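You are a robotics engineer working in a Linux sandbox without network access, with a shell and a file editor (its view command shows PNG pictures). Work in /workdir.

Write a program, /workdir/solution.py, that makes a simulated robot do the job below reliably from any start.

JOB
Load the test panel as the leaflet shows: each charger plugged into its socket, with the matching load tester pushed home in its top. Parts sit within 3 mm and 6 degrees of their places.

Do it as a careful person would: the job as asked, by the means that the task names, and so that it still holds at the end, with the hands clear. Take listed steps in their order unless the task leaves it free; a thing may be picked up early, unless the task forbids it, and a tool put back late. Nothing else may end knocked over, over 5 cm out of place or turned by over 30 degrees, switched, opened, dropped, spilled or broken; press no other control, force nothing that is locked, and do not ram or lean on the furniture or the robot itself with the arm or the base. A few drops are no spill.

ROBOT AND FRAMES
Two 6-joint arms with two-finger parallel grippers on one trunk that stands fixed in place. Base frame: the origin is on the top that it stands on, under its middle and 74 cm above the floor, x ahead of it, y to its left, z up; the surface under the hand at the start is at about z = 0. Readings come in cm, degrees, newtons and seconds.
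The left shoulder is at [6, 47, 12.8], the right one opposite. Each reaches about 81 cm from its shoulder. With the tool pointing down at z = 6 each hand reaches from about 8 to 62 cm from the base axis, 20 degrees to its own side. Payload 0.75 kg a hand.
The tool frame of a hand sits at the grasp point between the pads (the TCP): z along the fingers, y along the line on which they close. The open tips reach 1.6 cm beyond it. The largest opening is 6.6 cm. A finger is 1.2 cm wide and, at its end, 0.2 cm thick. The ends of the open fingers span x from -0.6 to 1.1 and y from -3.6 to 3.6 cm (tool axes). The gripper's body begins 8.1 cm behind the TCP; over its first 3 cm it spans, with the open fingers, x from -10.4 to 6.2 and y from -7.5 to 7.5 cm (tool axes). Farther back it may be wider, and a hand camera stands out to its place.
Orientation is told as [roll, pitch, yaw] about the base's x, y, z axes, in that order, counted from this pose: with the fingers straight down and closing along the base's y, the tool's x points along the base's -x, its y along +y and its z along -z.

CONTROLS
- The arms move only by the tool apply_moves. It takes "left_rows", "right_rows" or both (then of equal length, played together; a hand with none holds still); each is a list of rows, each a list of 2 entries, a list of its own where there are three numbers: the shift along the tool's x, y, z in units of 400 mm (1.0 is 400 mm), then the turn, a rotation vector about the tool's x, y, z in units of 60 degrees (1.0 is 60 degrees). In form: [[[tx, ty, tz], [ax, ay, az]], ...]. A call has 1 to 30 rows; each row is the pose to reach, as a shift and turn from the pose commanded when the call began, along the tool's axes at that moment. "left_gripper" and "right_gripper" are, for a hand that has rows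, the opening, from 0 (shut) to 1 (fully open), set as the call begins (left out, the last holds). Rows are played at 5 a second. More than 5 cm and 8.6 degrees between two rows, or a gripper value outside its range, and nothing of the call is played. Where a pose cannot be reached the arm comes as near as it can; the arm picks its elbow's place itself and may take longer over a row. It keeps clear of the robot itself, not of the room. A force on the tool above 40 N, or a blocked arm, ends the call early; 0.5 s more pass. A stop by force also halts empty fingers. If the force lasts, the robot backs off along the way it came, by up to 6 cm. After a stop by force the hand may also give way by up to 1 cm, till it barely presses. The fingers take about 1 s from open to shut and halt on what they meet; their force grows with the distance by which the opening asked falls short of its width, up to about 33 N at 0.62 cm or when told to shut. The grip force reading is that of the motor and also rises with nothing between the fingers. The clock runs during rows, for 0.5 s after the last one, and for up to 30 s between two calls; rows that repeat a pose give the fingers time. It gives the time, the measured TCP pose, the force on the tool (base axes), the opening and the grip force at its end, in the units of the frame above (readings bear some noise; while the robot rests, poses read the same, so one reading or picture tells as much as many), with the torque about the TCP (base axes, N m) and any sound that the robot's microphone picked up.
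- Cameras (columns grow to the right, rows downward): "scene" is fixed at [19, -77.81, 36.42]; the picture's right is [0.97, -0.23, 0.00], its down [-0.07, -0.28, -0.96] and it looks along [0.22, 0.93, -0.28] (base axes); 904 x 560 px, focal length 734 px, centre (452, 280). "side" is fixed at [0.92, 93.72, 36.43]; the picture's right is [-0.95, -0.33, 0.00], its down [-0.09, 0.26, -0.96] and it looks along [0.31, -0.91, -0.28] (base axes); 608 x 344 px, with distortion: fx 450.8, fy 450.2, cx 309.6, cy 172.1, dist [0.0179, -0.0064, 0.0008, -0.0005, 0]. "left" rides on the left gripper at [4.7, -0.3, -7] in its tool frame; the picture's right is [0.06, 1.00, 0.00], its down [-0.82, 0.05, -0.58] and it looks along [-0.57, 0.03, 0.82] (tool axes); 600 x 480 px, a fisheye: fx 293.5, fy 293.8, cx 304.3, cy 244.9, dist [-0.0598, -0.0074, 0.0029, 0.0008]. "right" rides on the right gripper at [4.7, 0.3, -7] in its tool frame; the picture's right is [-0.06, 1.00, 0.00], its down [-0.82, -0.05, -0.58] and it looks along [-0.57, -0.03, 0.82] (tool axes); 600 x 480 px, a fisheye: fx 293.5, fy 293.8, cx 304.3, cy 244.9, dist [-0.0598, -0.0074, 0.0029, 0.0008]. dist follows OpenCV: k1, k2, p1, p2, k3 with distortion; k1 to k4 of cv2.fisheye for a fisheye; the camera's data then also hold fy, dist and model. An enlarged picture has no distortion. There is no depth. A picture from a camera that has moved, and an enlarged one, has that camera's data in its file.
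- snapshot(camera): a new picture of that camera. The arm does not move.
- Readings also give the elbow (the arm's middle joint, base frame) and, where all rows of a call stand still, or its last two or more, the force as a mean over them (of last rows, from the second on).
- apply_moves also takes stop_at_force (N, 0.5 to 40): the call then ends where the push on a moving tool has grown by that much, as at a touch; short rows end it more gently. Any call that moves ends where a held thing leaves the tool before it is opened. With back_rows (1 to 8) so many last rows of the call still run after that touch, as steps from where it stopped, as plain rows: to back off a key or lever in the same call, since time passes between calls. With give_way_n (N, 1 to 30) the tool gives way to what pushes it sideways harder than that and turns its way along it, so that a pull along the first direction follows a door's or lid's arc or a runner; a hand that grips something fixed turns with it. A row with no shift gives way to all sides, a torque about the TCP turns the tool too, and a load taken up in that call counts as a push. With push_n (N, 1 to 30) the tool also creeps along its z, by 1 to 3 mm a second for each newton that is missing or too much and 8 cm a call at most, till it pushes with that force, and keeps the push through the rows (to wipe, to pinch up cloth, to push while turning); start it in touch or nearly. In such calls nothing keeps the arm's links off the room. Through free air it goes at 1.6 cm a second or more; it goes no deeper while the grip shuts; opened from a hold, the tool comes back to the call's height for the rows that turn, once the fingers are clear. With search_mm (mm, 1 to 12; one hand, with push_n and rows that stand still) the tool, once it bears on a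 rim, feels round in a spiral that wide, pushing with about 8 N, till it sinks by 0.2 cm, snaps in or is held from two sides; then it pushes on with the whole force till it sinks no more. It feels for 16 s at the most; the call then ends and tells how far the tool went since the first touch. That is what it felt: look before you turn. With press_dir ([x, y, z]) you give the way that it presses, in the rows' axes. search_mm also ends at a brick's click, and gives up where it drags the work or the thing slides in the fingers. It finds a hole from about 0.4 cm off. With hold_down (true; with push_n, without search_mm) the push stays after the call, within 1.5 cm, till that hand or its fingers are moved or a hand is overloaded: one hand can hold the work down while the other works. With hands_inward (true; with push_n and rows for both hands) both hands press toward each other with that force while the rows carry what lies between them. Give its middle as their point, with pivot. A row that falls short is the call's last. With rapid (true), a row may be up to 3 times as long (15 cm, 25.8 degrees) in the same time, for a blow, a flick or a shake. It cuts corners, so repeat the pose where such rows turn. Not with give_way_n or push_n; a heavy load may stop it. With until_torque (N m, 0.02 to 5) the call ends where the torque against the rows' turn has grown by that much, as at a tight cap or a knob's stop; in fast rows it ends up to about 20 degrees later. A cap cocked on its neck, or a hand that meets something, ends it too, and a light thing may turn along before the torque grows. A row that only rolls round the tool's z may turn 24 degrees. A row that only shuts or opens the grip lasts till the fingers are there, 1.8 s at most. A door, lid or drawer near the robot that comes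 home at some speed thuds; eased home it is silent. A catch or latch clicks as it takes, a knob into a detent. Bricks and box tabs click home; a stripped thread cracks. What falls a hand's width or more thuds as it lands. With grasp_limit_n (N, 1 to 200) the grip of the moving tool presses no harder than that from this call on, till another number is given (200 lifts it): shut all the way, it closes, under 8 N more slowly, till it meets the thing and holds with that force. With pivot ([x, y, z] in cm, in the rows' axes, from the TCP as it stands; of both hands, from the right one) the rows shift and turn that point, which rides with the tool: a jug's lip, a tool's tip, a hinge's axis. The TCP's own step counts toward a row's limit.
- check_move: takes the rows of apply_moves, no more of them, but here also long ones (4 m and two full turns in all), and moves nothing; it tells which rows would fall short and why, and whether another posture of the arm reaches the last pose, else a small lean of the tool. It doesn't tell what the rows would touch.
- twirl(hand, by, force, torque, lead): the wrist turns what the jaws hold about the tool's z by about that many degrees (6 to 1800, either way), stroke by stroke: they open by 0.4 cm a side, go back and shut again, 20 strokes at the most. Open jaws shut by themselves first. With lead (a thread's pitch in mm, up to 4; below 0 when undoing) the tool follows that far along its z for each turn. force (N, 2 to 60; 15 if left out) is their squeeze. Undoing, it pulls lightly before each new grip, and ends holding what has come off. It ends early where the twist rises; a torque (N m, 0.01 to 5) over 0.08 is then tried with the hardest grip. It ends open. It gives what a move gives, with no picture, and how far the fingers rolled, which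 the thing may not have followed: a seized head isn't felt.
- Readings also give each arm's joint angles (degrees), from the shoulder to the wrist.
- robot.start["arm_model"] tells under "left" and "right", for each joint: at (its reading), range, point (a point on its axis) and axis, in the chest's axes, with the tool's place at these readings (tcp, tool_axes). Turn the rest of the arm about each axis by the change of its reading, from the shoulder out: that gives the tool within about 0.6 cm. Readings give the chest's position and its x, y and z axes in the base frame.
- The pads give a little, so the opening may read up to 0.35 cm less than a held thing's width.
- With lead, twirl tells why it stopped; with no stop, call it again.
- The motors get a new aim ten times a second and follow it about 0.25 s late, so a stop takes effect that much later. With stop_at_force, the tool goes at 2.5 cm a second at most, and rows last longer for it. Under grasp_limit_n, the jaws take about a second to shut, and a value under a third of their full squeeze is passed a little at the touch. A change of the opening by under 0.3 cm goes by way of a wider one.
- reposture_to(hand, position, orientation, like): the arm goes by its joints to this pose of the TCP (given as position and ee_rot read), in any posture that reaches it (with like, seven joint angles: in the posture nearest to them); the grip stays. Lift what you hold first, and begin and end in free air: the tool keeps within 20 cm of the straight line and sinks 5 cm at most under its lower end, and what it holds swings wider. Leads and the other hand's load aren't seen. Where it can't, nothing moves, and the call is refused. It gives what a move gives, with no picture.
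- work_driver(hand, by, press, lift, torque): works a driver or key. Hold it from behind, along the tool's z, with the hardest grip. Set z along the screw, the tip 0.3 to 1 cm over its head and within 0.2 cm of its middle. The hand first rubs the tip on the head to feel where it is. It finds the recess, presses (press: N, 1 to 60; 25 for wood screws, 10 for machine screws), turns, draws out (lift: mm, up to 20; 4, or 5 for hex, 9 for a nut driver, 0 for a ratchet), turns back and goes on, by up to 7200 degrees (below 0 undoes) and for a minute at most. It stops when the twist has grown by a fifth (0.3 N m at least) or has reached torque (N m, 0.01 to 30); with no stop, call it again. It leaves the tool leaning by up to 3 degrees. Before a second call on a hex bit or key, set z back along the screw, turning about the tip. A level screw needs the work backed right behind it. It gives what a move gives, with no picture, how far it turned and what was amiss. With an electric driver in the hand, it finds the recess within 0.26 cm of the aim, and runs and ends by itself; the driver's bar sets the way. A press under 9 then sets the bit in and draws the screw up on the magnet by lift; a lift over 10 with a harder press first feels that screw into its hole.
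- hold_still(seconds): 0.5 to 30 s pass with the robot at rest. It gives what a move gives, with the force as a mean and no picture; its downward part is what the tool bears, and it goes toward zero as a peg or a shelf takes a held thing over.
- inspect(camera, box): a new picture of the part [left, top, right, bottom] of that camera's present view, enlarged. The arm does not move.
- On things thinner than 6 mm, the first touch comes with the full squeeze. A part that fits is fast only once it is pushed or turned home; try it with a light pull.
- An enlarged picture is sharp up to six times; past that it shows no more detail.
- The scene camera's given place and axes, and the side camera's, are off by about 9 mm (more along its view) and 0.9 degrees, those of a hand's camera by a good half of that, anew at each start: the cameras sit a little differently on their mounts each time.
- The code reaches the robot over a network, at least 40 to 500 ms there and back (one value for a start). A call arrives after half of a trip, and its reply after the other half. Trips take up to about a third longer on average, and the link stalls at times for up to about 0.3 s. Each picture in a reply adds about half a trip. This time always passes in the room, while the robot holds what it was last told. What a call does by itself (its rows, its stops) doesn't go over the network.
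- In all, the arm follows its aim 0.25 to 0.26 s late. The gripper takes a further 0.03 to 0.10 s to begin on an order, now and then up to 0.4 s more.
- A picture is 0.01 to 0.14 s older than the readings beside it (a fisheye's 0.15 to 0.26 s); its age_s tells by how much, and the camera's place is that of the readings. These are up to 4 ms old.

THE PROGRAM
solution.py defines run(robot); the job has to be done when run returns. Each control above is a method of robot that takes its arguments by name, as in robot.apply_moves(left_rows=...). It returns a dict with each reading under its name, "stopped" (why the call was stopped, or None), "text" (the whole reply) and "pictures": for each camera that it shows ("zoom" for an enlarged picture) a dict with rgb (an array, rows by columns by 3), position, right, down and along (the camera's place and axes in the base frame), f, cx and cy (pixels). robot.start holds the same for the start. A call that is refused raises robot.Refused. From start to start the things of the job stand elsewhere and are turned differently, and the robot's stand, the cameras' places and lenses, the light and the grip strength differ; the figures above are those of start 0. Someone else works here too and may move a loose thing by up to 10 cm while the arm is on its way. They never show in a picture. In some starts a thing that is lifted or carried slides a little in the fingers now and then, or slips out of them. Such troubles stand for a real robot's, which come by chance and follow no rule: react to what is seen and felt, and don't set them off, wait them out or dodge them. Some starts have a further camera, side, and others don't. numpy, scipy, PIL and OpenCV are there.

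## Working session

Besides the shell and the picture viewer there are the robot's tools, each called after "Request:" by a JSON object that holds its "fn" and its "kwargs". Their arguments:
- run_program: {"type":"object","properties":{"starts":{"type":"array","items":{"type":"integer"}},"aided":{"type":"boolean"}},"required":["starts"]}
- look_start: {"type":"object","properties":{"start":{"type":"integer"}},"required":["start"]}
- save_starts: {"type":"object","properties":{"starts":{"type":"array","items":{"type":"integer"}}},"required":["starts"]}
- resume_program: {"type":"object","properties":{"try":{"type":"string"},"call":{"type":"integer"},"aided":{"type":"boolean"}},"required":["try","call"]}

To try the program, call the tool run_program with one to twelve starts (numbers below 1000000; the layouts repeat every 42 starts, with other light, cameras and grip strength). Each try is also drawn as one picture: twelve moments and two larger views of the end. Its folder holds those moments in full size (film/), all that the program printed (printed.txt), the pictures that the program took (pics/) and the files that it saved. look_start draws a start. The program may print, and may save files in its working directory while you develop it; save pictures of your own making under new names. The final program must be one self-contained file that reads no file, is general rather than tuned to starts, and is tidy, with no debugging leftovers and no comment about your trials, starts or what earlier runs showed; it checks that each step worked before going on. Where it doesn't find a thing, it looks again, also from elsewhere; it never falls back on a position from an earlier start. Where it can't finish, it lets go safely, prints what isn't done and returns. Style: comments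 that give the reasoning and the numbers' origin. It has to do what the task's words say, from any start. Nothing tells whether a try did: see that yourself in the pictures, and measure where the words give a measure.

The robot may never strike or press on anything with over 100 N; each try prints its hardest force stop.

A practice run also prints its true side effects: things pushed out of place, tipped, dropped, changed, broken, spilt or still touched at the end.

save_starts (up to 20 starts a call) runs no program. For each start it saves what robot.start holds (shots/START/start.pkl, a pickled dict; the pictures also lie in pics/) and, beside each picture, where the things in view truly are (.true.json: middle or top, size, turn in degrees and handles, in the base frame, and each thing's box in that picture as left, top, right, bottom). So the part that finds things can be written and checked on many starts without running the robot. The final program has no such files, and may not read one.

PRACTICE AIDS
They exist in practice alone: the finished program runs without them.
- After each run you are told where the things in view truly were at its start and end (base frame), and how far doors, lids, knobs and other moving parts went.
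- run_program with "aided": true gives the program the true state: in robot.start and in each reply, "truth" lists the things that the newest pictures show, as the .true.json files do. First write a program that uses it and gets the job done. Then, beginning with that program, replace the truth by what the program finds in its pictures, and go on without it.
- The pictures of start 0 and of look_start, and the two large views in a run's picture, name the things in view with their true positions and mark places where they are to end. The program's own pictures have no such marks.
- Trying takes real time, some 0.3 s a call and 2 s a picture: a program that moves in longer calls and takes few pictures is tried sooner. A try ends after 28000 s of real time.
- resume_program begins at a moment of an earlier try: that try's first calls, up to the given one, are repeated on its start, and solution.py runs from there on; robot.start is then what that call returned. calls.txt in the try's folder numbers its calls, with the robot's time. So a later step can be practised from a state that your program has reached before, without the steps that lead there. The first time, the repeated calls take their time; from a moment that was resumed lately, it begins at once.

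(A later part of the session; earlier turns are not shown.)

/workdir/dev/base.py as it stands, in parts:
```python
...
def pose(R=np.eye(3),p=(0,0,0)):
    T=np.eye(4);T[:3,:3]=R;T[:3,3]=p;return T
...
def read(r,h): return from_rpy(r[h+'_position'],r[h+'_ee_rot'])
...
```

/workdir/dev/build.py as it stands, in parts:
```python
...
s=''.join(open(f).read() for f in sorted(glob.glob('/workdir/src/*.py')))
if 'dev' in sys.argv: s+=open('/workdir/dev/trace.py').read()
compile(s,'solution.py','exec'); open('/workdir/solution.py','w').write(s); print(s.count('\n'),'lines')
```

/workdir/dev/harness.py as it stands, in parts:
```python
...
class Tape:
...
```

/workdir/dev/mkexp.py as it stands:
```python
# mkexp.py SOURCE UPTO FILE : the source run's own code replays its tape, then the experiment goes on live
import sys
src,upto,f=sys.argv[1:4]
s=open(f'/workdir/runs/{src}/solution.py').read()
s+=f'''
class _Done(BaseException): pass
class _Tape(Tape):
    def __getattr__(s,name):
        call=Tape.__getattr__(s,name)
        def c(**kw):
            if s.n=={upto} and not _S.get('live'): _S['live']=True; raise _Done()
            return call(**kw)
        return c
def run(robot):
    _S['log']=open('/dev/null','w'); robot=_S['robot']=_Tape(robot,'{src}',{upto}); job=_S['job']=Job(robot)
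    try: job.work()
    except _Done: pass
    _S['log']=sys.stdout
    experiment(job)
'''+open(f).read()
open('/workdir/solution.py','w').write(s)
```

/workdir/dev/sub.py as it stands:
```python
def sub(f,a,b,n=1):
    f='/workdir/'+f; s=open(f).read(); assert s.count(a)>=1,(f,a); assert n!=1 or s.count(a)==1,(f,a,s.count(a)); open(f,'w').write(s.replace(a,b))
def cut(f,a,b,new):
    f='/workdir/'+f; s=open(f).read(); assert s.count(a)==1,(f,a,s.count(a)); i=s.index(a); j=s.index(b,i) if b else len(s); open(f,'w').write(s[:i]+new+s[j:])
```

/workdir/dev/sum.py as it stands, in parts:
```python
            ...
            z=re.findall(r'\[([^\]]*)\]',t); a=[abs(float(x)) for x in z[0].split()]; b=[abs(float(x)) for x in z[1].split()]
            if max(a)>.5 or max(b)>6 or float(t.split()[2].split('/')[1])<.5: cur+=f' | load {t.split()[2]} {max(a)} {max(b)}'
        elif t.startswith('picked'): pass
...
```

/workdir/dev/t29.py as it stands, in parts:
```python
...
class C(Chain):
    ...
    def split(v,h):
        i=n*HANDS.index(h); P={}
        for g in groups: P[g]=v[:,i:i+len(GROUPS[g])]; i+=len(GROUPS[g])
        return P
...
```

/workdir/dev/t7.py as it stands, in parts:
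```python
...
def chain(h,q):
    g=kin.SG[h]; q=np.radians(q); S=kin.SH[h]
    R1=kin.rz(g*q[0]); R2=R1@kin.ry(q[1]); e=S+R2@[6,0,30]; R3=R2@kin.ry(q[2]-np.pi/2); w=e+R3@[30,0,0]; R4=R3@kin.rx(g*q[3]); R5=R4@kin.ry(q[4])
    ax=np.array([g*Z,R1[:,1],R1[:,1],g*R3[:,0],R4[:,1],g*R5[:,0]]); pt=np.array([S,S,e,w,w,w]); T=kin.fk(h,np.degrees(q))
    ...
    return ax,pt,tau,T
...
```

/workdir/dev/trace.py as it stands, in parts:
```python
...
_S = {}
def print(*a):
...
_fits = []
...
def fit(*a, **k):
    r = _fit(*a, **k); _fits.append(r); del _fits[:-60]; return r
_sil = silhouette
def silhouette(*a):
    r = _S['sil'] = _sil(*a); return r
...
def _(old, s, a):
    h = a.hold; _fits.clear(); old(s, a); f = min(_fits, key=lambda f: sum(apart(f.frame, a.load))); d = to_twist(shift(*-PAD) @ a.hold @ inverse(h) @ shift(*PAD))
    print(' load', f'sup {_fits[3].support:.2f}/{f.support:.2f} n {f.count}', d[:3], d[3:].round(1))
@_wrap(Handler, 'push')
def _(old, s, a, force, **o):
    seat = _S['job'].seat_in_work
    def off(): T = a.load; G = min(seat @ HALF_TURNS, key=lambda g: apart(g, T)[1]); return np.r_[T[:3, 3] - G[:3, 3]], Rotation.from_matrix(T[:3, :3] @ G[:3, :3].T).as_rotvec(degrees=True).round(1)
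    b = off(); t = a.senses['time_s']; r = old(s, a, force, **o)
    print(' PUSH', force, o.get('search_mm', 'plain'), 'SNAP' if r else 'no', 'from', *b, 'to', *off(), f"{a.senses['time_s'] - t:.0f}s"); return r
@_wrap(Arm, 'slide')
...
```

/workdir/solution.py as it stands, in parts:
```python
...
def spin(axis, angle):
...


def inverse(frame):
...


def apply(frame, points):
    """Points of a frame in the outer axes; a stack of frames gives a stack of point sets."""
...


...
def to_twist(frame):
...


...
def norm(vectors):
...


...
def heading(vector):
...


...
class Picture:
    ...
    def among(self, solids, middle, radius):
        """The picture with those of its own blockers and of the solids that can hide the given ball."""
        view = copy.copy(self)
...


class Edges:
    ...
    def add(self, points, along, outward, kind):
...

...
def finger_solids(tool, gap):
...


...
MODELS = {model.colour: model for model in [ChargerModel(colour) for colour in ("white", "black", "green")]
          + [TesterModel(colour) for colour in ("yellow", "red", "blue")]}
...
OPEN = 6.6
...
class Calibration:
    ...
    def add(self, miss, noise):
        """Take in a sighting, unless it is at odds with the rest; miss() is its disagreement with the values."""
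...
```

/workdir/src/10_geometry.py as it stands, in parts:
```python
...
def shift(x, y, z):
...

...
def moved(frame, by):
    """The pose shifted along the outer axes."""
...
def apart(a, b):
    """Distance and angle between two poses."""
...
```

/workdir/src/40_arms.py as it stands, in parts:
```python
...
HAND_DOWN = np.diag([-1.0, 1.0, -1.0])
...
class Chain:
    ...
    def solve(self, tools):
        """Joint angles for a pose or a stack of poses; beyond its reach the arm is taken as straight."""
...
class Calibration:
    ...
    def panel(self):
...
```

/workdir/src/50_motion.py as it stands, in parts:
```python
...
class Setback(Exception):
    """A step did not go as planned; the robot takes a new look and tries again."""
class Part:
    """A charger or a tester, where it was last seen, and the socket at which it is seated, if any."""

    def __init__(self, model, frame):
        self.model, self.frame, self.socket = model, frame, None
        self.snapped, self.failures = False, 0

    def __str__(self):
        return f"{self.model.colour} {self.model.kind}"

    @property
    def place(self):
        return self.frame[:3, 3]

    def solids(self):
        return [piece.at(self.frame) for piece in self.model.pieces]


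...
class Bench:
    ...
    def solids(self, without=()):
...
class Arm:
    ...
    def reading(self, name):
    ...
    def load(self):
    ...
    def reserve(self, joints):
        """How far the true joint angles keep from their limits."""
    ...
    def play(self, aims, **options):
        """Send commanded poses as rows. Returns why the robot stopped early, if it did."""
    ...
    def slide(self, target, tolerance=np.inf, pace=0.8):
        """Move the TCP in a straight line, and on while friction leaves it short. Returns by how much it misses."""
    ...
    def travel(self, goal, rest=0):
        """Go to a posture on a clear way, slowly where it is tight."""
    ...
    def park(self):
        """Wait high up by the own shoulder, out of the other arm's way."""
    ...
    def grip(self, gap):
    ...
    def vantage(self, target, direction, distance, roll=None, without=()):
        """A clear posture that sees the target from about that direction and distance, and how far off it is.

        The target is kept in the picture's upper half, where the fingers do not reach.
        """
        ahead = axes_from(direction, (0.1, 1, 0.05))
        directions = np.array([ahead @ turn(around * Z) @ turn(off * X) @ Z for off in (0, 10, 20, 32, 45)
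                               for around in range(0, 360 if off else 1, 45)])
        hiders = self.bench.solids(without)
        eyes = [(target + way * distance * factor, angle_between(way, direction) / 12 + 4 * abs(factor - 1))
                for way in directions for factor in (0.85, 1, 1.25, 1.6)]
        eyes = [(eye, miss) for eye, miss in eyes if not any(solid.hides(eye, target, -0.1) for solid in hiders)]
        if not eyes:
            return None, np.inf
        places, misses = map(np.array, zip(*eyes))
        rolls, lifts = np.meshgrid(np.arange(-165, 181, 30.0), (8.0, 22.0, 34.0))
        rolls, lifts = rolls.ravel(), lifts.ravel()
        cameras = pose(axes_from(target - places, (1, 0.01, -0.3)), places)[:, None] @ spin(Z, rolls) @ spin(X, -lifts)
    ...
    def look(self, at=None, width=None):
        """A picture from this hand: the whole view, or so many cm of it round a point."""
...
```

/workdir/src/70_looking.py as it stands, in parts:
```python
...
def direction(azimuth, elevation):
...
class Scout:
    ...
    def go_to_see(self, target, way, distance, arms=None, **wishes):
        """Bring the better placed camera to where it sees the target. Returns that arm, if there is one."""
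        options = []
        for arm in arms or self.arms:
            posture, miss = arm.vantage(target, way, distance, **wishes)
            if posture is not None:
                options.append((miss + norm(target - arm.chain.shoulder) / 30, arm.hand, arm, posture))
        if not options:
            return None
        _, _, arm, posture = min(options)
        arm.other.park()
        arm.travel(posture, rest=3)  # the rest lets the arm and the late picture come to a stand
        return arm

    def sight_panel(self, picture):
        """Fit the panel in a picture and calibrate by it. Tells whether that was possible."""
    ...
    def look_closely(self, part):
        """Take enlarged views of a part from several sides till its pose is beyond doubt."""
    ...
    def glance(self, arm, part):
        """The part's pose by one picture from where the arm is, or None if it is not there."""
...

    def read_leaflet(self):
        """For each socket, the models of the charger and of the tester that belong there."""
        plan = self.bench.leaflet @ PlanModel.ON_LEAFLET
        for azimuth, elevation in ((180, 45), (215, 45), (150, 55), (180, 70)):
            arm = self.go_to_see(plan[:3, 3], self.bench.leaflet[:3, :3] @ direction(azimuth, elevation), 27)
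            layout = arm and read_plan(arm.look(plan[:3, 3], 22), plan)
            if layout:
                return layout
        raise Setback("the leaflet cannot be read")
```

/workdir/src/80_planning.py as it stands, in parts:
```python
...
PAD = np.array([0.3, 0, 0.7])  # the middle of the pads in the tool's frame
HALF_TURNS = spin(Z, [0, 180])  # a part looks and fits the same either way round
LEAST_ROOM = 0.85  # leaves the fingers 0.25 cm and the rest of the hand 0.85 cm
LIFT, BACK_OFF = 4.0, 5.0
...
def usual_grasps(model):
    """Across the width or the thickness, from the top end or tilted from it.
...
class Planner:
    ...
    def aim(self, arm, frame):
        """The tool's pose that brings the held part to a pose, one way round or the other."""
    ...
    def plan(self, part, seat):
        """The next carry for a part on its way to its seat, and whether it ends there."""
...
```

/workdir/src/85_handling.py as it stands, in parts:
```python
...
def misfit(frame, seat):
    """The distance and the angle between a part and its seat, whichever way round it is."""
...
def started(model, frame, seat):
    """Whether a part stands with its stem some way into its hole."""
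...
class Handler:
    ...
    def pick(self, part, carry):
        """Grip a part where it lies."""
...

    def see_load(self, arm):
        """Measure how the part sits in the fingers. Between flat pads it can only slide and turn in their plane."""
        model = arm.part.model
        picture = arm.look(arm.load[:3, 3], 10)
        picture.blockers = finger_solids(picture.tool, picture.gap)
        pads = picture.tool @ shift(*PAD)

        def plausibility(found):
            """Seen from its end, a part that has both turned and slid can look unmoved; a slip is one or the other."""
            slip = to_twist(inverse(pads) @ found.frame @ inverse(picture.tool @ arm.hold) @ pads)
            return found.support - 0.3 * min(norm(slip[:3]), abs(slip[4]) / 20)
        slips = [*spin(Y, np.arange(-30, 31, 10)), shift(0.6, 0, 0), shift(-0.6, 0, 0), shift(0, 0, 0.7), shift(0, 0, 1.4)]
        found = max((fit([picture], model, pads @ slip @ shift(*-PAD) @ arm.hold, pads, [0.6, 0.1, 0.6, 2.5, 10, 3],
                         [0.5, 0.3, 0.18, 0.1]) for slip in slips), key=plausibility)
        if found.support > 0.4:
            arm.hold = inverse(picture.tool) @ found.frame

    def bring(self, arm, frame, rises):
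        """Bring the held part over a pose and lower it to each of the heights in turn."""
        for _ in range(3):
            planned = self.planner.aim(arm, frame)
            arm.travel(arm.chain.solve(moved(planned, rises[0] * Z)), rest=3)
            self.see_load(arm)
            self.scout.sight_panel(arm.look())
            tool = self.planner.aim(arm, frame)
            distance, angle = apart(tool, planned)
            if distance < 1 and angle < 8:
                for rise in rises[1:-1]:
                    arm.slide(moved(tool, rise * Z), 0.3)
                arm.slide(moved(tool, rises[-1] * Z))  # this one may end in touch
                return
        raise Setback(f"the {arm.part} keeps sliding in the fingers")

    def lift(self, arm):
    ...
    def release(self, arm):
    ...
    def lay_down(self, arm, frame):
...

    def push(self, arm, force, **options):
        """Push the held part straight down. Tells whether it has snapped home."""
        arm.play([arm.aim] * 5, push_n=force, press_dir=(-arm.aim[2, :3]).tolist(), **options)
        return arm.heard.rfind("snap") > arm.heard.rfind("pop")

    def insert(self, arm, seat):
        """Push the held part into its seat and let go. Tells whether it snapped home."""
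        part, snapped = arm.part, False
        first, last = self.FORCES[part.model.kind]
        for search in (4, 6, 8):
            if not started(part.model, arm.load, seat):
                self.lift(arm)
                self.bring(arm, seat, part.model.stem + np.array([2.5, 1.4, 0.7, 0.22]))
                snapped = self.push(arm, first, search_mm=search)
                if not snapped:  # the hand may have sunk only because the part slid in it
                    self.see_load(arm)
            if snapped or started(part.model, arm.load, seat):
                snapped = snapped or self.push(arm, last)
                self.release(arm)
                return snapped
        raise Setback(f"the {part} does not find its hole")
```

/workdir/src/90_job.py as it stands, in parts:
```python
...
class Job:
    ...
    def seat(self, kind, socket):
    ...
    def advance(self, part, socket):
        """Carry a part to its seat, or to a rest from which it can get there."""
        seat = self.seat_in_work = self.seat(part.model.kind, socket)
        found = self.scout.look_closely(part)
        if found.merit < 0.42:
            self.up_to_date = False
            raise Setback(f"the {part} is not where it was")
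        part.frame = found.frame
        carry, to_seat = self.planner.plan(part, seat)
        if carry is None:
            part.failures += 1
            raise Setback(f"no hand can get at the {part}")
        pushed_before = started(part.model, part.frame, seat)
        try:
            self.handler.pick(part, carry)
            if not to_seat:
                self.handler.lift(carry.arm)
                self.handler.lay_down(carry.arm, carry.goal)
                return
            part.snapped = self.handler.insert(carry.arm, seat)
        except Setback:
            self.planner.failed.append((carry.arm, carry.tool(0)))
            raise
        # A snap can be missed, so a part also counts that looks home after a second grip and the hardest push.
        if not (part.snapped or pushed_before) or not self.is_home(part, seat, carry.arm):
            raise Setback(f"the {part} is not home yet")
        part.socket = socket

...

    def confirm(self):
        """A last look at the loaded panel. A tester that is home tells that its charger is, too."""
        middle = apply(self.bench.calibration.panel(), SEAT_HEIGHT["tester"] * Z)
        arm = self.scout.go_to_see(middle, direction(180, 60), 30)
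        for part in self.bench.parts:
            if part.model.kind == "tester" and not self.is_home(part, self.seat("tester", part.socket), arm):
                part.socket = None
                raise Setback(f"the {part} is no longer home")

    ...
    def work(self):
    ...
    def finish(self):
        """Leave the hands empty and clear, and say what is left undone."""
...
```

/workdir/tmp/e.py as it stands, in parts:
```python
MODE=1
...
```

Request:
{"fn": "resume_program", "kwargs": {"try": "020_start98", "call": 251}}

```text
start 98: the program ran to its end; ended at 792 s after 21 calls; force stops 0; side effects: none; picture: runs/021_start98/film.png
truly, at the start (base frame, cm): white fast charger middle [20.0, 33.6, 1.4], turned -55.0 degrees; yellow load tester middle [40.6, -30.8, 3.8], turned -90.0 degrees; black fast charger middle [19.1, 17.7, 1.4], turned 86.0 degrees; red load tester middle [40.6, -20.2, 3.8], turned -90.0 degrees; green fast charger middle [47.9, 11.9, 1.4], turned -119.0 degrees; blue load tester middle [40.6, -25.5, 3.8], turned -90.0 degrees; green fast charger middle [49.4, 2.5, 1.4], turned 66.0 degrees; blue load tester middle [33.4, -25.5, 3.8], turned -90.0 degrees; white fast charger middle [46.3, 21.0, 1.4], turned 6.0 degrees; yellow load tester middle [33.4, -30.8, 3.8], turned -90.0 degrees; black fast charger middle [55.9, 27.9, 1.4], turned -41.0 degrees; red load tester middle [33.4, -20.2, 3.8], turned -90.0 degrees; leaflet middle [66.2, 0.4, 13.3], turned -87.0 degrees
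truly, at the end (base frame, cm): white fast charger middle [20.0, 33.6, 1.4], turned -55.0 degrees; yellow load tester middle [40.6, -30.8, 3.8], turned -90.0 degrees; black fast charger middle [19.1, 17.7, 1.4], turned 86.0 degrees; red load tester middle [40.6, -20.2, 3.8], turned -90.0 degrees; green fast charger middle [47.9, 11.9, 1.4], turned -119.0 degrees; blue load tester middle [40.6, -25.5, 3.8], turned -90.0 degrees; green fast charger middle [37.5, -6.9, 6.9], turned 90.0 degrees; blue load tester middle [33.4, -25.5, 3.8], turned -90.0 degrees; white fast charger middle [46.3, 21.0, 1.4], turned 6.0 degrees; yellow load tester middle [33.4, -30.8, 3.8], turned -90.0 degrees; black fast charger middle [37.5, 1.0, 6.6], turned 90.0 degrees; red load tester middle [33.4, -20.2, 3.8], turned -90.0 degrees; leaflet middle [66.2, 0.4, 13.3], turned -87.0 degrees
[252 t=741]  PUSH 30 1 no from [-0.02 -0.08  0.13] [-0.6  0.4  0.3] to [-0.07 -0.07  0.24] [-0.6 -0.6  0.5] 44s
[252 t=741] search1 [36.74  1.08  9.01] F [-3.3, 8.5, 2.7] heard  None
[254 t=745] released [36.08  0.95 12.98] F [-0.6, 0.7, -1.9] heard  None
[258 t=752]  close black charger [37.4   1.08  7.83] z [ 0.01 -0.01  1.  ] moved [0.11 2.31] merit 0.68 lead 1.5 from 254
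[264 t=762] over [37.02  1.08 12.29] F [4.5, -6.6, 1.1] heard  None
[265 t=780] thumb [37.04  1.09 11.52] F [1.1, -2.2, 16.2] heard snap None
[265 t=780] [-0.04  0.03 -0.45] (np.float64(0.4548051070797707), np.float64(1.8223338703303031)) 779.7
[268 t=784]   slide miss 0.72 after 3 [ 0.04  0.06 -0.72] [3.9, -4.7, 1.0]
[268 t=784] up [37.11  1.12 16.26] F [3.9, -4.7, 1.0] heard snap None
[272 t=792]  close black charger [37.44  1.13  7.42] z [-0. -0.  1.] moved [0.42 0.78] merit 0.68 lead 2.1 from 268
```

```bash
cd /workdir; (echo MODE=2; cat dev/e_press.py) > tmp/e.py; python3 dev/mkexp.py 020_start98 251 tmp/e.py
```

```text
(no output)
```

Request:
{"fn": "resume_program", "kwargs": {"try": "020_start98", "call": 251}}

```text
start 98: the program ran to its end; ended at 742 s after 8 calls; force stops 0; side effects: none; picture: runs/022_start98/film.png
truly, at the start (base frame, cm): white fast charger middle [20.0, 33.6, 1.4], turned -55.0 degrees; yellow load tester middle [40.6, -30.8, 3.8], turned -90.0 degrees; black fast charger middle [19.1, 17.7, 1.4], turned 86.0 degrees; red load tester middle [40.6, -20.2, 3.8], turned -90.0 degrees; green fast charger middle [47.9, 11.9, 1.4], turned -119.0 degrees; blue load tester middle [40.6, -25.5, 3.8], turned -90.0 degrees; green fast charger middle [49.4, 2.5, 1.4], turned 66.0 degrees; blue load tester middle [33.4, -25.5, 3.8], turned -90.0 degrees; white fast charger middle [46.3, 21.0, 1.4], turned 6.0 degrees; yellow load tester middle [33.4, -30.8, 3.8], turned -90.0 degrees; black fast charger middle [55.9, 27.9, 1.4], turned -41.0 degrees; red load tester middle [33.4, -20.2, 3.8], turned -90.0 degrees; leaflet middle [66.2, 0.4, 13.3], turned -87.0 degrees
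truly, at the end (base frame, cm): white fast charger middle [20.0, 33.6, 1.4], turned -55.0 degrees; yellow load tester middle [40.6, -30.8, 3.8], turned -90.0 degrees; black fast charger middle [19.1, 17.7, 1.4], turned 86.0 degrees; red load tester middle [40.6, -20.2, 3.8], turned -90.0 degrees; green fast charger middle [47.9, 11.9, 1.4], turned -119.0 degrees; blue load tester middle [40.6, -25.5, 3.8], turned -90.0 degrees; green fast charger middle [37.5, -6.9, 6.9], turned 90.0 degrees; blue load tester middle [33.4, -25.5, 3.8], turned -90.0 degrees; white fast charger middle [46.3, 21.0, 1.4], turned 6.0 degrees; yellow load tester middle [33.4, -30.8, 3.8], turned -90.0 degrees; black fast charger middle [37.5, 1.0, 6.6], turned 90.0 degrees; red load tester middle [33.4, -20.2, 3.8], turned -90.0 degrees; leaflet middle [66.2, 0.4, 13.3], turned -87.0 degrees
[252 t=728] giveway [36.89  1.11  7.56] F [-3.1, 4.3, 24.2] heard snap None
[253 t=730]   stop: row 1 (row 1: the arm can't take that pose from this posture; short by 0.0 cm and 5.0 degrees)
[255 t=734] released [35.71  1.54 12.08] F [-0.9, 3.5, -1.3] heard snap None
[259 t=742]  close black charger [37.42  1.17  7.47] z [0.01 0.01 1.  ] moved [1.17 3.19] merit 0.69 lead 1.7 from 255
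```

```bash
cd /workdir; cat > dev/e_press2.py <<'E'
def show(arm,tag): print(tag,arm.tool[:3,3],'F',arm.reading('force'),'heard',arm.heard,str(arm.senses.get('stopped'))[:210])
def press(arm,force):
    a=arm.tool
    arm.play([moved(arm.aim,-d*Z) for d in np.arange(0.25,4.1,0.25)],stop_at_force=force); show(arm,'press'); print(arm.tool[:3,3]-a[:3,3],apart(arm.tool,a),arm.senses['time_s'],arm.senses.get(arm.hand+'_mean force'))
def thumb(job,arm,part,frame,force=30):
    top=frame@shift(0,0,2.5); top=pose(job.bench.calibration.panel()[:3,:3],top[:3,3])
    tools=top@HALF_TURNS@pose(HAND_DOWN)@shift(-0.35,0,-1.65)
    tool=tools[np.argmax(arm.reserve(arm.chain.solve(tools)))]
    arm.grip(2.4); arm.travel(arm.chain.solve(moved(tool,2.5*Z)))
    for r in (1.2,0.4): arm.slide(moved(tool,r*Z),0.3)
    show(arm,'over'); press(arm,force)
    arm.slide(moved(tool,5*Z),1); show(arm,'up')
def experiment(job):
    arm=[a for a in job.arms if a.part][0]; part=arm.part; h=job.handler
    if MODE==1: press(arm,28)
    h.release(arm); show(arm,'released')
    if 'snap' not in arm.heard:
        f=job.scout.look_closely(part); part.frame=f.frame
        thumb(job,arm,part,f.frame,28)
    job.scout.look_closely(part)
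E
(echo MODE=1; cat dev/e_press2.py) > tmp/e.py; python3 dev/mkexp.py 020_start98 102 tmp/e.py
```

```text
(no output)
```

Request:
{"fn": "resume_program", "kwargs": {"try": "020_start98", "call": 102}}

```text
start 98: the program ran to its end; ended at 331 s after 17 calls; force stops 0; side effects: none; picture: runs/023_start98/film.png
truly, at the start (base frame, cm): white fast charger middle [20.0, 33.6, 1.4], turned -55.0 degrees; yellow load tester middle [40.6, -30.8, 3.8], turned -90.0 degrees; black fast charger middle [19.1, 17.7, 1.4], turned 86.0 degrees; red load tester middle [40.6, -20.2, 3.8], turned -90.0 degrees; green fast charger middle [47.9, 11.9, 1.4], turned -119.0 degrees; blue load tester middle [40.6, -25.5, 3.8], turned -90.0 degrees; green fast charger middle [49.4, 2.5, 1.4], turned 66.0 degrees; blue load tester middle [33.4, -25.5, 3.8], turned -90.0 degrees; white fast charger middle [46.3, 21.0, 1.4], turned 6.0 degrees; yellow load tester middle [33.4, -30.8, 3.8], turned -90.0 degrees; black fast charger middle [55.9, 27.9, 1.4], turned -41.0 degrees; red load tester middle [33.4, -20.2, 3.8], turned -90.0 degrees; leaflet middle [66.2, 0.4, 13.3], turned -87.0 degrees
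truly, at the end (base frame, cm): white fast charger middle [20.0, 33.6, 1.4], turned -55.0 degrees; yellow load tester middle [40.6, -30.8, 3.8], turned -90.0 degrees; black fast charger middle [19.1, 17.7, 1.4], turned 86.0 degrees; red load tester middle [40.6, -20.2, 3.8], turned -90.0 degrees; green fast charger middle [47.9, 11.9, 1.4], turned -119.0 degrees; blue load tester middle [40.6, -25.5, 3.8], turned -90.0 degrees; green fast charger middle [37.5, -6.9, 7.0], turned 90.0 degrees; blue load tester middle [33.4, -25.5, 3.8], turned -90.0 degrees; white fast charger middle [46.3, 21.0, 1.4], turned 6.0 degrees; yellow load tester middle [33.4, -30.8, 3.8], turned -90.0 degrees; black fast charger middle [55.9, 27.9, 1.4], turned -41.0 degrees; red load tester middle [33.4, -20.2, 3.8], turned -90.0 degrees; leaflet middle [66.2, 0.4, 13.3], turned -87.0 degrees
[103 t=300]   stop: stopped in row 16 (right hand): the force on the tool changed by as much as was asked; the commanded pose now lies on the row's line, as far along as 
[103 t=300] press [36.96 -6.72  8.09] F [-2.2, -2.3, 1.2] heard  stopped in row 16 (right hand): the force on the tool changed by as much as was asked; the commanded pose now lies on the row's line, as far along as the tool got
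[103 t=300] [ 0.28 -0.03 -0.4 ] (np.float64(0.4889103391538137), np.float64(1.8967314437709806)) 300.2 [-0.09, -0.58, 9.9]
[105 t=304] released [35.68 -6.79 13.07] F [-0.4, 0.1, -1.8] heard  None
[109 t=312]  close green charger [37.5  -6.63  7.83] z [0.01 0.04 1.  ] moved [0.77 8.  ] merit 0.74 lead 1.9 from 105
[113 t=318] over [37.39 -6.65 12.48] F [1.7, 1.2, 1.3] heard  None
[114 t=322]   stop: stopped in row 14 (right hand): the force on the tool changed by as much as was asked; the commanded pose now lies on the row's line, as far along as 
[114 t=322] press [37.42 -6.68 12.05] F [-2.9, -3.2, 3.4] heard  stopped in row 14 (right hand): the force on the tool changed by as much as was asked; the commanded pose now lies on the row's line, as far along as the tool got
[114 t=322] [ 0.03 -0.03 -0.43] (np.float64(0.4347905061943581), np.float64(2.0719352954939696)) 321.6 [-0.44, -3.59, -1.0]
[115 t=323] up [37.22 -6.58 17.16] F [-3.2, -4.3, -2.4] heard  None
[119 t=331]  close green charger [37.54 -6.66  7.89] z [0.01 0.04 1.  ] moved [0.07 0.42] merit 0.74 lead 1.8 from 115
```

```bash
cd /workdir; python3 - <<'E'
s=open('dev/e_press2.py').read()
s=s.replace("np.arange(0.25,4.1,0.25)","np.arange(0.25,6.1,0.25)").replace("thumb(job,arm,part,f.frame,28)","thumb(job,arm,part,f.frame,38)")
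open('dev/e_press2.py','w').write(s)
E
(echo MODE=0; cat dev/e_press2.py) > tmp/e.py; python3 dev/mkexp.py 020_start98 102 tmp/e.py
```

```text
(no output)
```

Request:
{"fn": "resume_program", "kwargs": {"try": "020_start98", "call": 102}}

```text
start 98: the program ran to its end; ended at 329 s after 16 calls; force stops 0; side effects: none; picture: runs/024_start98/film.png
truly, at the start (base frame, cm): white fast charger middle [20.0, 33.6, 1.4], turned -55.0 degrees; yellow load tester middle [40.6, -30.8, 3.8], turned -90.0 degrees; black fast charger middle [19.1, 17.7, 1.4], turned 86.0 degrees; red load tester middle [40.6, -20.2, 3.8], turned -90.0 degrees; green fast charger middle [47.9, 11.9, 1.4], turned -119.0 degrees; blue load tester middle [40.6, -25.5, 3.8], turned -90.0 degrees; green fast charger middle [49.4, 2.5, 1.4], turned 66.0 degrees; blue load tester middle [33.4, -25.5, 3.8], turned -90.0 degrees; white fast charger middle [46.3, 21.0, 1.4], turned 6.0 degrees; yellow load tester middle [33.4, -30.8, 3.8], turned -90.0 degrees; black fast charger middle [55.9, 27.9, 1.4], turned -41.0 degrees; red load tester middle [33.4, -20.2, 3.8], turned -90.0 degrees; leaflet middle [66.2, 0.4, 13.3], turned -87.0 degrees
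truly, at the end (base frame, cm): white fast charger middle [20.0, 33.6, 1.4], turned -55.0 degrees; yellow load tester middle [40.6, -30.8, 3.8], turned -90.0 degrees; black fast charger middle [19.1, 17.7, 1.4], turned 86.0 degrees; red load tester middle [40.6, -20.2, 3.8], turned -90.0 degrees; green fast charger middle [47.9, 11.9, 1.4], turned -119.0 degrees; blue load tester middle [40.6, -25.5, 3.8], turned -90.0 degrees; green fast charger middle [37.5, -6.9, 7.0], turned 90.0 degrees; blue load tester middle [33.4, -25.5, 3.8], turned -90.0 degrees; white fast charger middle [46.3, 21.0, 1.4], turned 6.0 degrees; yellow load tester middle [33.4, -30.8, 3.8], turned -90.0 degrees; black fast charger middle [55.9, 27.9, 1.4], turned -41.0 degrees; red load tester middle [33.4, -20.2, 3.8], turned -90.0 degrees; leaflet middle [66.2, 0.4, 13.3], turned -87.0 degrees
[104 t=300] released [35.69 -6.54 13.6 ] F [0.8, 0.1, -2.2] heard  None
[108 t=307]  close green charger [37.51 -6.61  7.86] z [0.01 0.04 1.  ] moved [0.31 6.57] merit 0.75 lead 1.9 from 104
[112 t=314] over [37.21 -6.48 12.25] F [3.5, 3.9, 1.2] heard  None
[113 t=320]   stop: stopped in row 24 (right hand): the force on the tool changed by as much as was asked; the commanded pose now lies on the row's line, as far along as 
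[113 t=320] press [37.24 -6.47 12.12] F [-2.5, -3.4, 4.1] heard  stopped in row 24 (right hand): the force on the tool changed by as much as was asked; the commanded pose now lies on the row's line, as far along as the tool got
[113 t=320] [ 0.03  0.   -0.13] (np.float64(0.13492910240360872), np.float64(4.769219250076976)) 319.5 [-0.27, -3.43, -1.08]
[114 t=321] up [37.32 -6.57 17.27] F [-1.5, -4.1, -2.0] heard  None
[118 t=329]  close green charger [37.54 -6.65  7.89] z [0.01 0.04 1.  ] moved [0.06 0.31] merit 0.74 lead 1.8 from 114
```

```bash
cd /workdir; cat > dev/e_press3.py <<'E'
def show(arm,tag): print(tag,arm.tool[:3,3],arm.reading('ee_rot'),'F',arm.reading('force'),'M',arm.reading('moment'),'heard',arm.heard,str(arm.senses.get('stopped'))[:60])
def thumb(job,arm,part,frame,gap=2.4,side=0,rows=10,**o):
    top=frame@shift(0,side,2.5); top=pose(job.bench.calibration.panel()[:3,:3],top[:3,3])
    tools=top@HALF_TURNS@pose(HAND_DOWN)@shift(-0.35,0,-1.65)
    tool=tools[np.argmax(arm.reserve(arm.chain.solve(tools)))]
    arm.grip(gap); arm.travel(arm.chain.solve(moved(tool,2.5*Z)))
    for r in (1.2,0.4): arm.slide(moved(tool,r*Z),0.3)
    show(arm,'over'); arm.play([arm.aim]*rows,press_dir=(-arm.aim[2,:3]).tolist(),**o); show(arm,f'thumb {gap} {side} {o}')
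    arm.slide(moved(tool,5*Z),1); show(arm,'up')
def experiment(job):
    arm=[a for a in job.arms if a.part][0]; part=arm.part; h=job.handler
    show(arm,'start')
    if MODE==1:
        arm.play([arm.aim]*15,push_n=30,press_dir=(-arm.aim[2,:3]).tolist(),give_way_n=2); show(arm,'giveway')
    h.release(arm); show(arm,'released')
    for o in TRIES:
        f=job.scout.look_closely(part); part.frame=f.frame
        if 'snap' in arm.heard: return
        if o.get('side'): o['side']*=-np.sign(f.frame[:3,2]@f.frame[:3,1]*0+f.frame[2,1]*-1)
        thumb(job,arm,part,f.frame,**o)
    job.scout.look_closely(part)
E
(echo "MODE=1; TRIES=[dict(gap=0,side=1.4,push_n=30),dict(push_n=30,give_way_n=2),dict(push_n=30,search_mm=2)]"; cat dev/e_press3.py) > tmp/e.py; python3 dev/mkexp.py 020_start98 102 tmp/e.py
```

```text
(no output)
```

Request:
{"fn": "resume_program", "kwargs": {"try": "020_start98", "call": 102}}

```text
start 98: the program ran to its end; ended at 311 s after 7 calls; force stops 1, the hardest at 40 N; side effects: none; picture: runs/025_start98/film.png
truly, at the start (base frame, cm): white fast charger middle [20.0, 33.6, 1.4], turned -55.0 degrees; yellow load tester middle [40.6, -30.8, 3.8], turned -90.0 degrees; black fast charger middle [19.1, 17.7, 1.4], turned 86.0 degrees; red load tester middle [40.6, -20.2, 3.8], turned -90.0 degrees; green fast charger middle [47.9, 11.9, 1.4], turned -119.0 degrees; blue load tester middle [40.6, -25.5, 3.8], turned -90.0 degrees; green fast charger middle [49.4, 2.5, 1.4], turned 66.0 degrees; blue load tester middle [33.4, -25.5, 3.8], turned -90.0 degrees; white fast charger middle [46.3, 21.0, 1.4], turned 6.0 degrees; yellow load tester middle [33.4, -30.8, 3.8], turned -90.0 degrees; black fast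 charger middle [55.9, 27.9, 1.4], turned -41.0 degrees; red load tester middle [33.4, -20.2, 3.8], turned -90.0 degrees; leaflet middle [66.2, 0.4, 13.3], turned -87.0 degrees
truly, at the end (base frame, cm): white fast charger middle [20.0, 33.6, 1.4], turned -55.0 degrees; yellow load tester middle [40.6, -30.8, 3.8], turned -90.0 degrees; black fast charger middle [19.1, 17.7, 1.4], turned 86.0 degrees; red load tester middle [40.6, -20.2, 3.8], turned -90.0 degrees; green fast charger middle [47.9, 11.9, 1.4], turned -119.0 degrees; blue load tester middle [40.6, -25.5, 3.8], turned -90.0 degrees; green fast charger middle [37.5, -7.0, 6.6], turned 90.0 degrees; blue load tester middle [33.4, -25.5, 3.8], turned -90.0 degrees; white fast charger middle [46.3, 21.0, 1.4], turned 6.0 degrees; yellow load tester middle [33.4, -30.8, 3.8], turned -90.0 degrees; black fast charger middle [55.9, 27.9, 1.4], turned -41.0 degrees; red load tester middle [33.4, -20.2, 3.8], turned -90.0 degrees; leaflet middle [66.2, 0.4, 13.3], turned -87.0 degrees
[102 t=267] start [36.68 -6.69  8.49] [4.4, 29.1, -176.6] F [-1.1, -2.4, 1.8] M [-0.01, -0.02, 0.02] heard  stopped in row 5 (right hand): it sank and bears again, or i
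[103 t=300] giveway [36.8  -6.82  7.42] [2.8, 31.4, -178.0] F [-3.0, -6.0, 24.2] M [-0.11, -0.12, -0.09] heard snap None
[104 t=301]   stop: stopped in row 1 (right hand): the force on the tool passed its limit at 40 N (the readings are from after the stop); the commanded pose is now the me
[105 t=303] released [35.42 -6.77 11.36] [3.3, 30.6, -177.8] F [0.2, 0.1, -2.0] M [0.07, -0.05, 0.03] heard snap None
[109 t=311]  close green charger [37.46 -6.73  7.4 ] z [0.01 0.   1.  ] moved [0.9  8.39] merit 0.74 lead 2.1 from 105
```

```bash
cd /workdir; python3 - <<'E'
s=open('dev/e_press3.py').read()
s=s.replace("    arm.slide(moved(tool,5*Z),1); show(arm,'up')","    arm.play([arm.aim]*3,press_dir=(-arm.aim[2,:3]).tolist(),push_n=1); show(arm,'relaxed'); print(arm.senses['time_s'])\n    print(arm.slide(moved(tool,5*Z)),arm.tool[:3,3]-tool[:3,3]); show(arm,'up')")
open('dev/e_press3.py','w').write(s)
E
(echo "MODE=0; TRIES=[dict(push_n=30,give_way_n=2),dict(gap=0,side=1.4,push_n=30),dict(push_n=30,search_mm=2)]"; cat dev/e_press3.py) > tmp/e.py; python3 dev/mkexp.py 020_start98 102 tmp/e.py
```

```text
(no output)
```

Request:
{"fn": "resume_program", "kwargs": {"try": "020_start98", "call": 102}}

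```text
start 98: the program ran to its end; ended at 351 s after 29 calls; force stops 0; side effects: none; picture: runs/026_start98/film.png
truly, at the start (base frame, cm): white fast charger middle [20.0, 33.6, 1.4], turned -55.0 degrees; yellow load tester middle [40.6, -30.8, 3.8], turned -90.0 degrees; black fast charger middle [19.1, 17.7, 1.4], turned 86.0 degrees; red load tester middle [40.6, -20.2, 3.8], turned -90.0 degrees; green fast charger middle [47.9, 11.9, 1.4], turned -119.0 degrees; blue load tester middle [40.6, -25.5, 3.8], turned -90.0 degrees; green fast charger middle [49.4, 2.5, 1.4], turned 66.0 degrees; blue load tester middle [33.4, -25.5, 3.8], turned -90.0 degrees; white fast charger middle [46.3, 21.0, 1.4], turned 6.0 degrees; yellow load tester middle [33.4, -30.8, 3.8], turned -90.0 degrees; black fast charger middle [55.9, 27.9, 1.4], turned -41.0 degrees; red load tester middle [33.4, -20.2, 3.8], turned -90.0 degrees; leaflet middle [66.2, 0.4, 13.3], turned -87.0 degrees
truly, at the end (base frame, cm): white fast charger middle [20.0, 33.6, 1.4], turned -55.0 degrees; yellow load tester middle [40.6, -30.8, 3.8], turned -90.0 degrees; black fast charger middle [19.1, 17.7, 1.4], turned 86.0 degrees; red load tester middle [40.6, -20.2, 3.8], turned -90.0 degrees; green fast charger middle [47.9, 11.9, 1.4], turned -119.0 degrees; blue load tester middle [40.6, -25.5, 3.8], turned -90.0 degrees; green fast charger middle [37.5, -7.0, 6.6], turned 90.0 degrees; blue load tester middle [33.4, -25.5, 3.8], turned -90.0 degrees; white fast charger middle [46.3, 21.0, 1.4], turned 6.0 degrees; yellow load tester middle [33.4, -30.8, 3.8], turned -90.0 degrees; black fast charger middle [55.9, 27.9, 1.4], turned -41.0 degrees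; red load tester middle [33.4, -20.2, 3.8], turned -90.0 degrees; leaflet middle [66.2, 0.4, 13.3], turned -87.0 degrees
[102 t=267] start [36.68 -6.69  8.49] [4.4, 29.1, -176.6] F [-1.1, -2.4, 1.8] M [-0.01, -0.02, 0.02] heard  stopped in row 5 (right hand): it sank and bears again, or i
[104 t=300] released [35.68 -6.55 13.62] [4.5, 28.4, -176.9] F [0.7, 0.1, -2.2] M [0.05, -0.04, 0.02] heard  None
[108 t=307]  close green charger [37.51 -6.59  7.83] z [0.01 0.04 1.  ] moved [0.3  6.54] merit 0.75 lead 1.9 from 104
[112 t=314] over [37.23 -6.55 12.23] [0.6, -0.8, -178.3] F [3.4, 5.1, 1.1] M [-0.05, 0.04, 0.0] heard  None
[113 t=317] thumb 2.4 0 {'push_n': 30, 'give_way_n': 2} [37.26 -6.56 12.08] [-2.0, 2.3, -178.6] F [-5.9, -5.5, 28.9] M [-0.56, 0.19, -0.08] heard  None
[114 t=318] relaxed [37.17 -6.68 12.03] [-0.5, 1.0, -178.6] F [-3.5, -3.0, 6.9] M [-0.03, -0.03, -0.04] heard  None
[114 t=318] 317.9
[115 t=320] 1.0014121992236493 [0.02 0.1  4.  ]
[115 t=320] up [37.21 -6.38 15.98] [1.5, -1.1, -178.3] F [-2.2, -4.2, -1.1] M [0.08, -0.04, 0.01] heard  None
[119 t=327]  close green charger [37.53 -6.69  7.88] z [0.01 0.03 1.  ] moved [0.11 0.87] merit 0.75 lead 1.8 from 115
[124 t=337] over [37.32 -8.19 12.3 ] [0.9, -0.6, -178.1] F [1.3, 1.6, 1.5] M [-0.07, 0.07, -0.02] heard  None
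[125 t=340] thumb 0 -1.4 {'push_n': 30} [37.36 -8.35 11.59] [-0.7, 1.0, -178.1] F [-7.2, -10.9, 32.7] M [-0.3, 0.25, -0.02] heard snap None
[126 t=341] relaxed [37.33 -8.37 11.57] [0.6, -0.1, -178.2] F [-2.9, -3.1, 4.7] M [0.03, -0.05, -0.01] heard snap None
[126 t=341] 340.7
[127 t=343] 0.9323271767808179 [ 0.07 -0.01  4.07]
[127 t=343] up [37.31 -8.03 16.14] [1.0, -0.9, -178.3] F [-3.1, -3.4, -0.9] M [0.05, -0.09, 0.0] heard snap None
[131 t=351]  close green charger [37.52 -6.8   7.48] z [ 0.01 -0.    1.  ] moved [0.41 1.87] merit 0.72 lead 1.8 from 127
```

```bash
cd /workdir; python3 - <<'E'
exec(open('/workdir/dev/sub.py').read())
H='src/85_handling.py'
cut(H,'    def see_load(','    def bring(','''    def see_load(self, arm):
        """Measure how the part sits in the fingers. Tells whether it was made out.

        Between flat pads it can only slide and turn in their plane. The hand's own camera often sees it
        end on, where a turn hardly shows, so at any sign of a slip the other hand looks from the side.
        """
        own = arm.look(arm.load[:3, 3], 10)
        own.blockers = finger_solids(own.tool, own.gap)
        pads, expected = own.tool @ shift(*PAD), own.tool @ arm.hold
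        slides = [shift(0.6, 0, 0), shift(-0.6, 0, 0), shift(0, 0, 0.7), shift(0, 0, 1.4)]

        def slip(found):
            """How far it has slid and turned, each as a multiple of what gripping and fitting leave open."""
            twist = to_twist(inverse(pads) @ found.frame @ inverse(expected) @ pads)
            return norm(twist[:3]) / 0.45, abs(twist[4]) / 4

        def likeliest(pictures, angles):
            fits = (fit(pictures, arm.part.model, pads @ guess @ inverse(pads) @ expected, pads,
                        [0.6, 0.1, 0.6, 2.5, 10, 3], [0.5, 0.3, 0.18, 0.1]) for guess in [*spin(Y, angles), *slides])
            return max(fits, key=lambda found: found.support - 0.1 * min(*slip(found), 1.5))  # seldom both at once
        best = likeliest([own], np.arange(-30, 31, 10))
        if best.support < 0.45 or max(slip(best)) > 1:
            best = likeliest([own] + self.scout.see_from_the_side(arm), np.arange(-96, 97, 12))
        if best.support > 0.4:
            arm.hold = inverse(own.tool) @ best.frame
        return best.support > 0.4

''')
cut(H,'    def push(',None,'''    def push(self, arm, force, **options):
        """Push straight down for two seconds, or as long as a search takes, and ease off again."""
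        down = (-arm.aim[2, :3]).tolist()
        if not arm.play([arm.aim] * 10, push_n=force, press_dir=down, **options):
            arm.play([arm.aim] * 6, push_n=1, press_dir=down)

    def insert(self, arm, seat):
        """Push the held part into its seat and let go."""
        part = arm.part
        first, last = self.FORCES[part.model.kind]
        for search in (4, 6, 8):
            if not started(part.model, arm.load, seat):
                self.lift(arm)
                self.bring(arm, seat, part.model.stem + np.array([2.5, 1.4, 0.7, 0.22]))
                self.push(arm, first, search_mm=search)
                # Without a snap, the hand may have sunk only because the part slid in it.
                if not arm.snapped and not self.see_load(arm):
                    break
            if arm.snapped or started(part.model, arm.load, seat):
                if not arm.snapped:  # the soft arm also pushes sideways, which binds the stem unless it gives way
                    self.push(arm, last, give_way_n=2)
                self.release(arm)
                return
        raise Setback(f"the {part} does not find its hole")

    def press_home(self, part):
        """Right a charger that is wedged in its socket, as with a thumb: on its high side, then on the other.

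        Returns the arm that did it.
        """
        level = min(self.bench.calibration.panel() @ HALF_TURNS, key=lambda frame: apart(frame, part.frame)[1])
        top, high_side = pose(level[:3, :3], apply(part.frame, part.model.half[2] * Z)), np.sign(part.frame[2, 1])
        # The shut fingertips bear between the port and the top's rounded edge.
        tools = [top @ shift(0, side * 1.35, 0) @ HALF_TURNS @ pose(HAND_DOWN) @ shift(*-FINGERTIP)
                 for side in (high_side, -high_side)]
        arm, way = max(itertools.product(self.arms, (0, 1)),
                       key=lambda pair: pair[0].reserve(pair[0].chain.solve(tools[0][pair[1]])))
        arm.other.park()
        arm.grip(0)
        arm.heard = ""
        for tool in (tools[0][way], tools[1][way]):
            if not arm.snapped:
                arm.travel(arm.chain.solve(moved(tool, 2.5 * Z)))
                for rise in (1.2, 0.4):
                    arm.slide(moved(tool, rise * Z), 0.3)
                self.push(arm, self.FORCES["charger"][1])
                arm.slide(moved(tool, LIFT * Z), 1.0)
        arm.grip(OPEN)
        return arm
''')
sub('src/80_planning.py','''HALF_TURNS =''','''FINGERTIP = np.array([0.35, 0, 1.65])
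HALF_TURNS =''')
M='src/50_motion.py'
sub(M,'''    @property
    def lag(self):''','''    @property
    def snapped(self):
        """Whether a part was heard to snap home, and not to pop out again, since the fingers last shut."""
        return self.heard.rfind("snap") > self.heard.rfind("pop")

    @property
    def lag(self):''')
sub(M,"        self.snapped, self.failures = False, 0\n","        self.snapped, self.pushes, self.failures = False, 0, 0\n")
sub(M,"        hiders = self.bench.solids(without)\n","        hiders = self.bench.solids(without) + (self.other.solids() if self.other.part else [])\n")
L='src/70_looking.py'
sub(L,"        arm.other.park()\n        arm.travel(posture","        if arm.other.part is None:\n            arm.other.park()\n        arm.travel(posture")
sub(L,"    def read_leaflet(self):",'''    def see_from_the_side(self, holder):
        """The free hand's picture, if it can get one, of what the other holds, from about the line of the grip."""
        place, across = holder.load[:3, 3], holder.tool[:3, 1]
        across = across * np.sign(across @ (holder.other.chain.shoulder - place))
        arm = self.go_to_see(place, direction(heading(across), 25), 24, [holder.other], without=[holder.part])
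        if arm is None:
            return []
        self.sight_panel(arm.look())
        picture = arm.look(place, 14).among(self.bench.solids([holder.part]), place, 6)
        arm.park()
        return [picture]

    def read_leaflet(self):''')
J='src/90_job.py'
cut(J,'        carry, to_seat = self.planner.plan(part, seat)','    def confirm(','''        # A charger that has only stuck is pressed home; if that fails twice, it gets a new grip.
        if part.model.kind == "charger" and started(part.model, part.frame, seat) and part.pushes % 3:
            arm = self.handler.press_home(part)
        else:
            carry, to_seat = self.planner.plan(part, seat)
            if carry is None:
                part.failures += 1
                raise Setback(f"no hand can get at the {part}")
            arm = carry.arm
            try:
                self.handler.pick(part, carry)
                if not to_seat:
                    self.handler.lift(arm)
                    self.handler.lay_down(arm, carry.goal)
                    return
                self.handler.insert(arm, seat)
            except Setback:
                self.planner.failed.append((arm, carry.tool(0)))
                raise
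        part.snapped, part.pushes = arm.snapped, part.pushes + 1
        if not (part.snapped or part.pushes > 1) or not self.is_home(part, seat, arm):
            raise Setback(f"the {part} is not home yet")
        part.socket = socket

    def is_home(self, part, seat, arm):
        """Whether the pictures show the part in its seat. They can be 3 mm off, on top of the job's 3 mm.

        A snap tells its height. But one can be missed, so a part also counts that looks low enough after
        further pushes: the more of them, the more of those 3 mm it may use.
        """
        def near(frame):
            distance, angle = misfit(frame, seat)
            height = frame[2, 3] - seat[2, 3]
            return distance < 0.6 and angle < 7 and (part.snapped or height < min(0.1 * (part.pushes - 2), 0.3))
        part.frame = min(seat @ HALF_TURNS, key=lambda frame: apart(frame, part.frame)[1])
        frame = self.scout.glance(arm, part) if part.snapped and arm else None
        if frame is None or not near(frame):
            found = self.scout.look_closely(part)
            if found.merit < 0.42 or not near(found.frame):
                part.frame = found.frame
                return False
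        return True

''')
T='dev/trace.py'
sub(T,"h = a.hold; _fits.clear(); old(s, a); f =","h = a.hold; _fits.clear(); n = _S['robot'].n; r = old(s, a); f =")
sub(T,"d[:3], d[3:].round(1))\n","d[:3], d[3:].round(1), '' if _S['robot'].n == n + 1 else f'SIDE from {n}'); return r\n")
sub(T,"{_fits[3].support:.2f}/{f.support:.2f}","{_S['first']:.2f}/{f.support:.2f}")
sub(T,"_fits.append(r); del _fits[:-60]; return r","_fits.append(r); del _fits[:-60]\n    if len(_fits) == 4: _S['first'] = r.support\n    return r")
sub(T,"def off(): T = a.load;","def off(): T = a.load if a.part else a.tool @ shift(*FINGERTIP + 2.5 * Z) @ pose(HAND_DOWN);")
sub(T,"r = old(s, a, force, **o)","old(s, a, force, **o); r = a.snapped")
sub(T,"o.get('search_mm', 'plain')","o.get('search_mm', 'plain' if a.part else 'thumb')")
sub('dev/sum.py',"if max(a)>.5 or max(b)>6 or float(t.split()[2].split('/')[1])<.5: cur+=f' | load {t.split()[2]} {max(a)} {max(b)}'","if 'SIDE' in t: cur+=f' | {n} side {t.split()[2]} {max(a)} {max(b)}'")
E
cat > dev/mkres.py <<'E'
# mkres.py SOURCE UPTO : present code, with the state rebuilt by replaying the source's tape through the source's own code
import sys,glob
src,upto=sys.argv[1:3]; stop=sys.argv[3] if len(sys.argv)>3 else '10**9'
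s=''.join(open(f).read() for f in sorted(glob.glob('/workdir/src/*.py')))+open('/workdir/dev/trace.py').read()
s+=f'''
class _Done(BaseException): pass
class _Tape(Tape):
    def __getattr__(s,name):
        call=Tape.__getattr__(s,name)
        def c(**kw):
            if s.n=={upto} and not _S.get('live'): _S['live']=True; raise _Done()
            if s.n>={stop}: raise _Done()
            return call(**kw)
        return c
def run(robot):
    old=dict(__name__='old'); exec(open('/workdir/runs/{src}/solution.py').read(),old)
    old['_S']['log']=open('/dev/null','w'); robot=old['_S']['robot']=_S['robot']=_Tape(robot,'{src}',{upto}); job=old['_S']['job']=_S['job']=old['Job'](robot)
    try: job.work()
    except _Done: pass
    seen=set()
    def convert(o):
        if id(o) in seen: return
        seen.add(id(o))
        if isinstance(o,(list,tuple)): [convert(x) for x in o]
        elif isinstance(o,dict): [convert(x) for x in list(o.values())+list(o)]
        elif type(o).__module__=='old' and type(o).__name__ in globals():
            o.__class__=globals()[type(o).__name__]; convert(o.__dict__)
    convert(job); convert(old['MODELS']); MODELS.update(old['MODELS']); job.planner.grasps={{m:usual_grasps(m) for m in MODELS.values()}}
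    for p in job.bench.parts: p.__dict__.setdefault('pushes',0)
    _S['log']=open('log.txt','w')
    try:
        {sys.argv[4] if len(sys.argv)>4 else 'pass'}
        job.work(); job.finish()
    except _Done: pass
    except Exception:
        import traceback; print(traceback.format_exc())
'''
open('/workdir/solution.py','w').write(s)
E
python3 dev/build.py dev; awk -F'[][ ]' '($2>=420 && $2<=446)' runs/020_start98/log.txt | cut -c1-100;  sed -n 434,438p runs/020_start98/calls.txt
```

```text
2261 lines
[424 t=1163]  close black charger [28.36  9.16  6.28] z [-0.68 -0.73 -0.05] moved [0.12 3.48] merit 
[424 t=1163] PLAN black charger right seat [28.4 -6.9  7.5] cost 2.9 w 4.4 tilt 69>24 cam top skew 0
[428 t=1179]  glance sup 0.69 n 132 cover [7.24 7.41] [0.12 0.22 0.1 ] 1.3 
[434 t=1193]  picked gap 4.32 off [0.08 0.   0.07]
[437 t=1203]  load sup 0.54/0.60 n 164 [ 0.1   0.04 -0.18] [-1.   8.5 -0.3]
[440 t=1209]  load sup 0.60/0.60 n 164 [-0.02  0.03  0.05] [-0.9  0.1 -0.2]
[445 t=1233]  PUSH 26 4 no from [ 0.19 -0.04  1.97] [-0.2 -0.  -0.6] to [ 1.26 -0.06 -1.96] [ 0.  -1
[446 t=1233]  load sup 0.18/0.29 n 108 [0. 0. 0.] [0. 0. 0.]
434 1192.6 s apply_moves
435 1195.5 s apply_moves
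436 1202.9 s apply_moves
437 1203.8 s inspect
438 1205.5 s snapshot
```

```bash
cd /workdir; python3 dev/mkres.py 020_start98 436 460 "job.handler.insert(job.arms[1], job.seat_in_work); raise _Done()"
```

```text
(no output)
```

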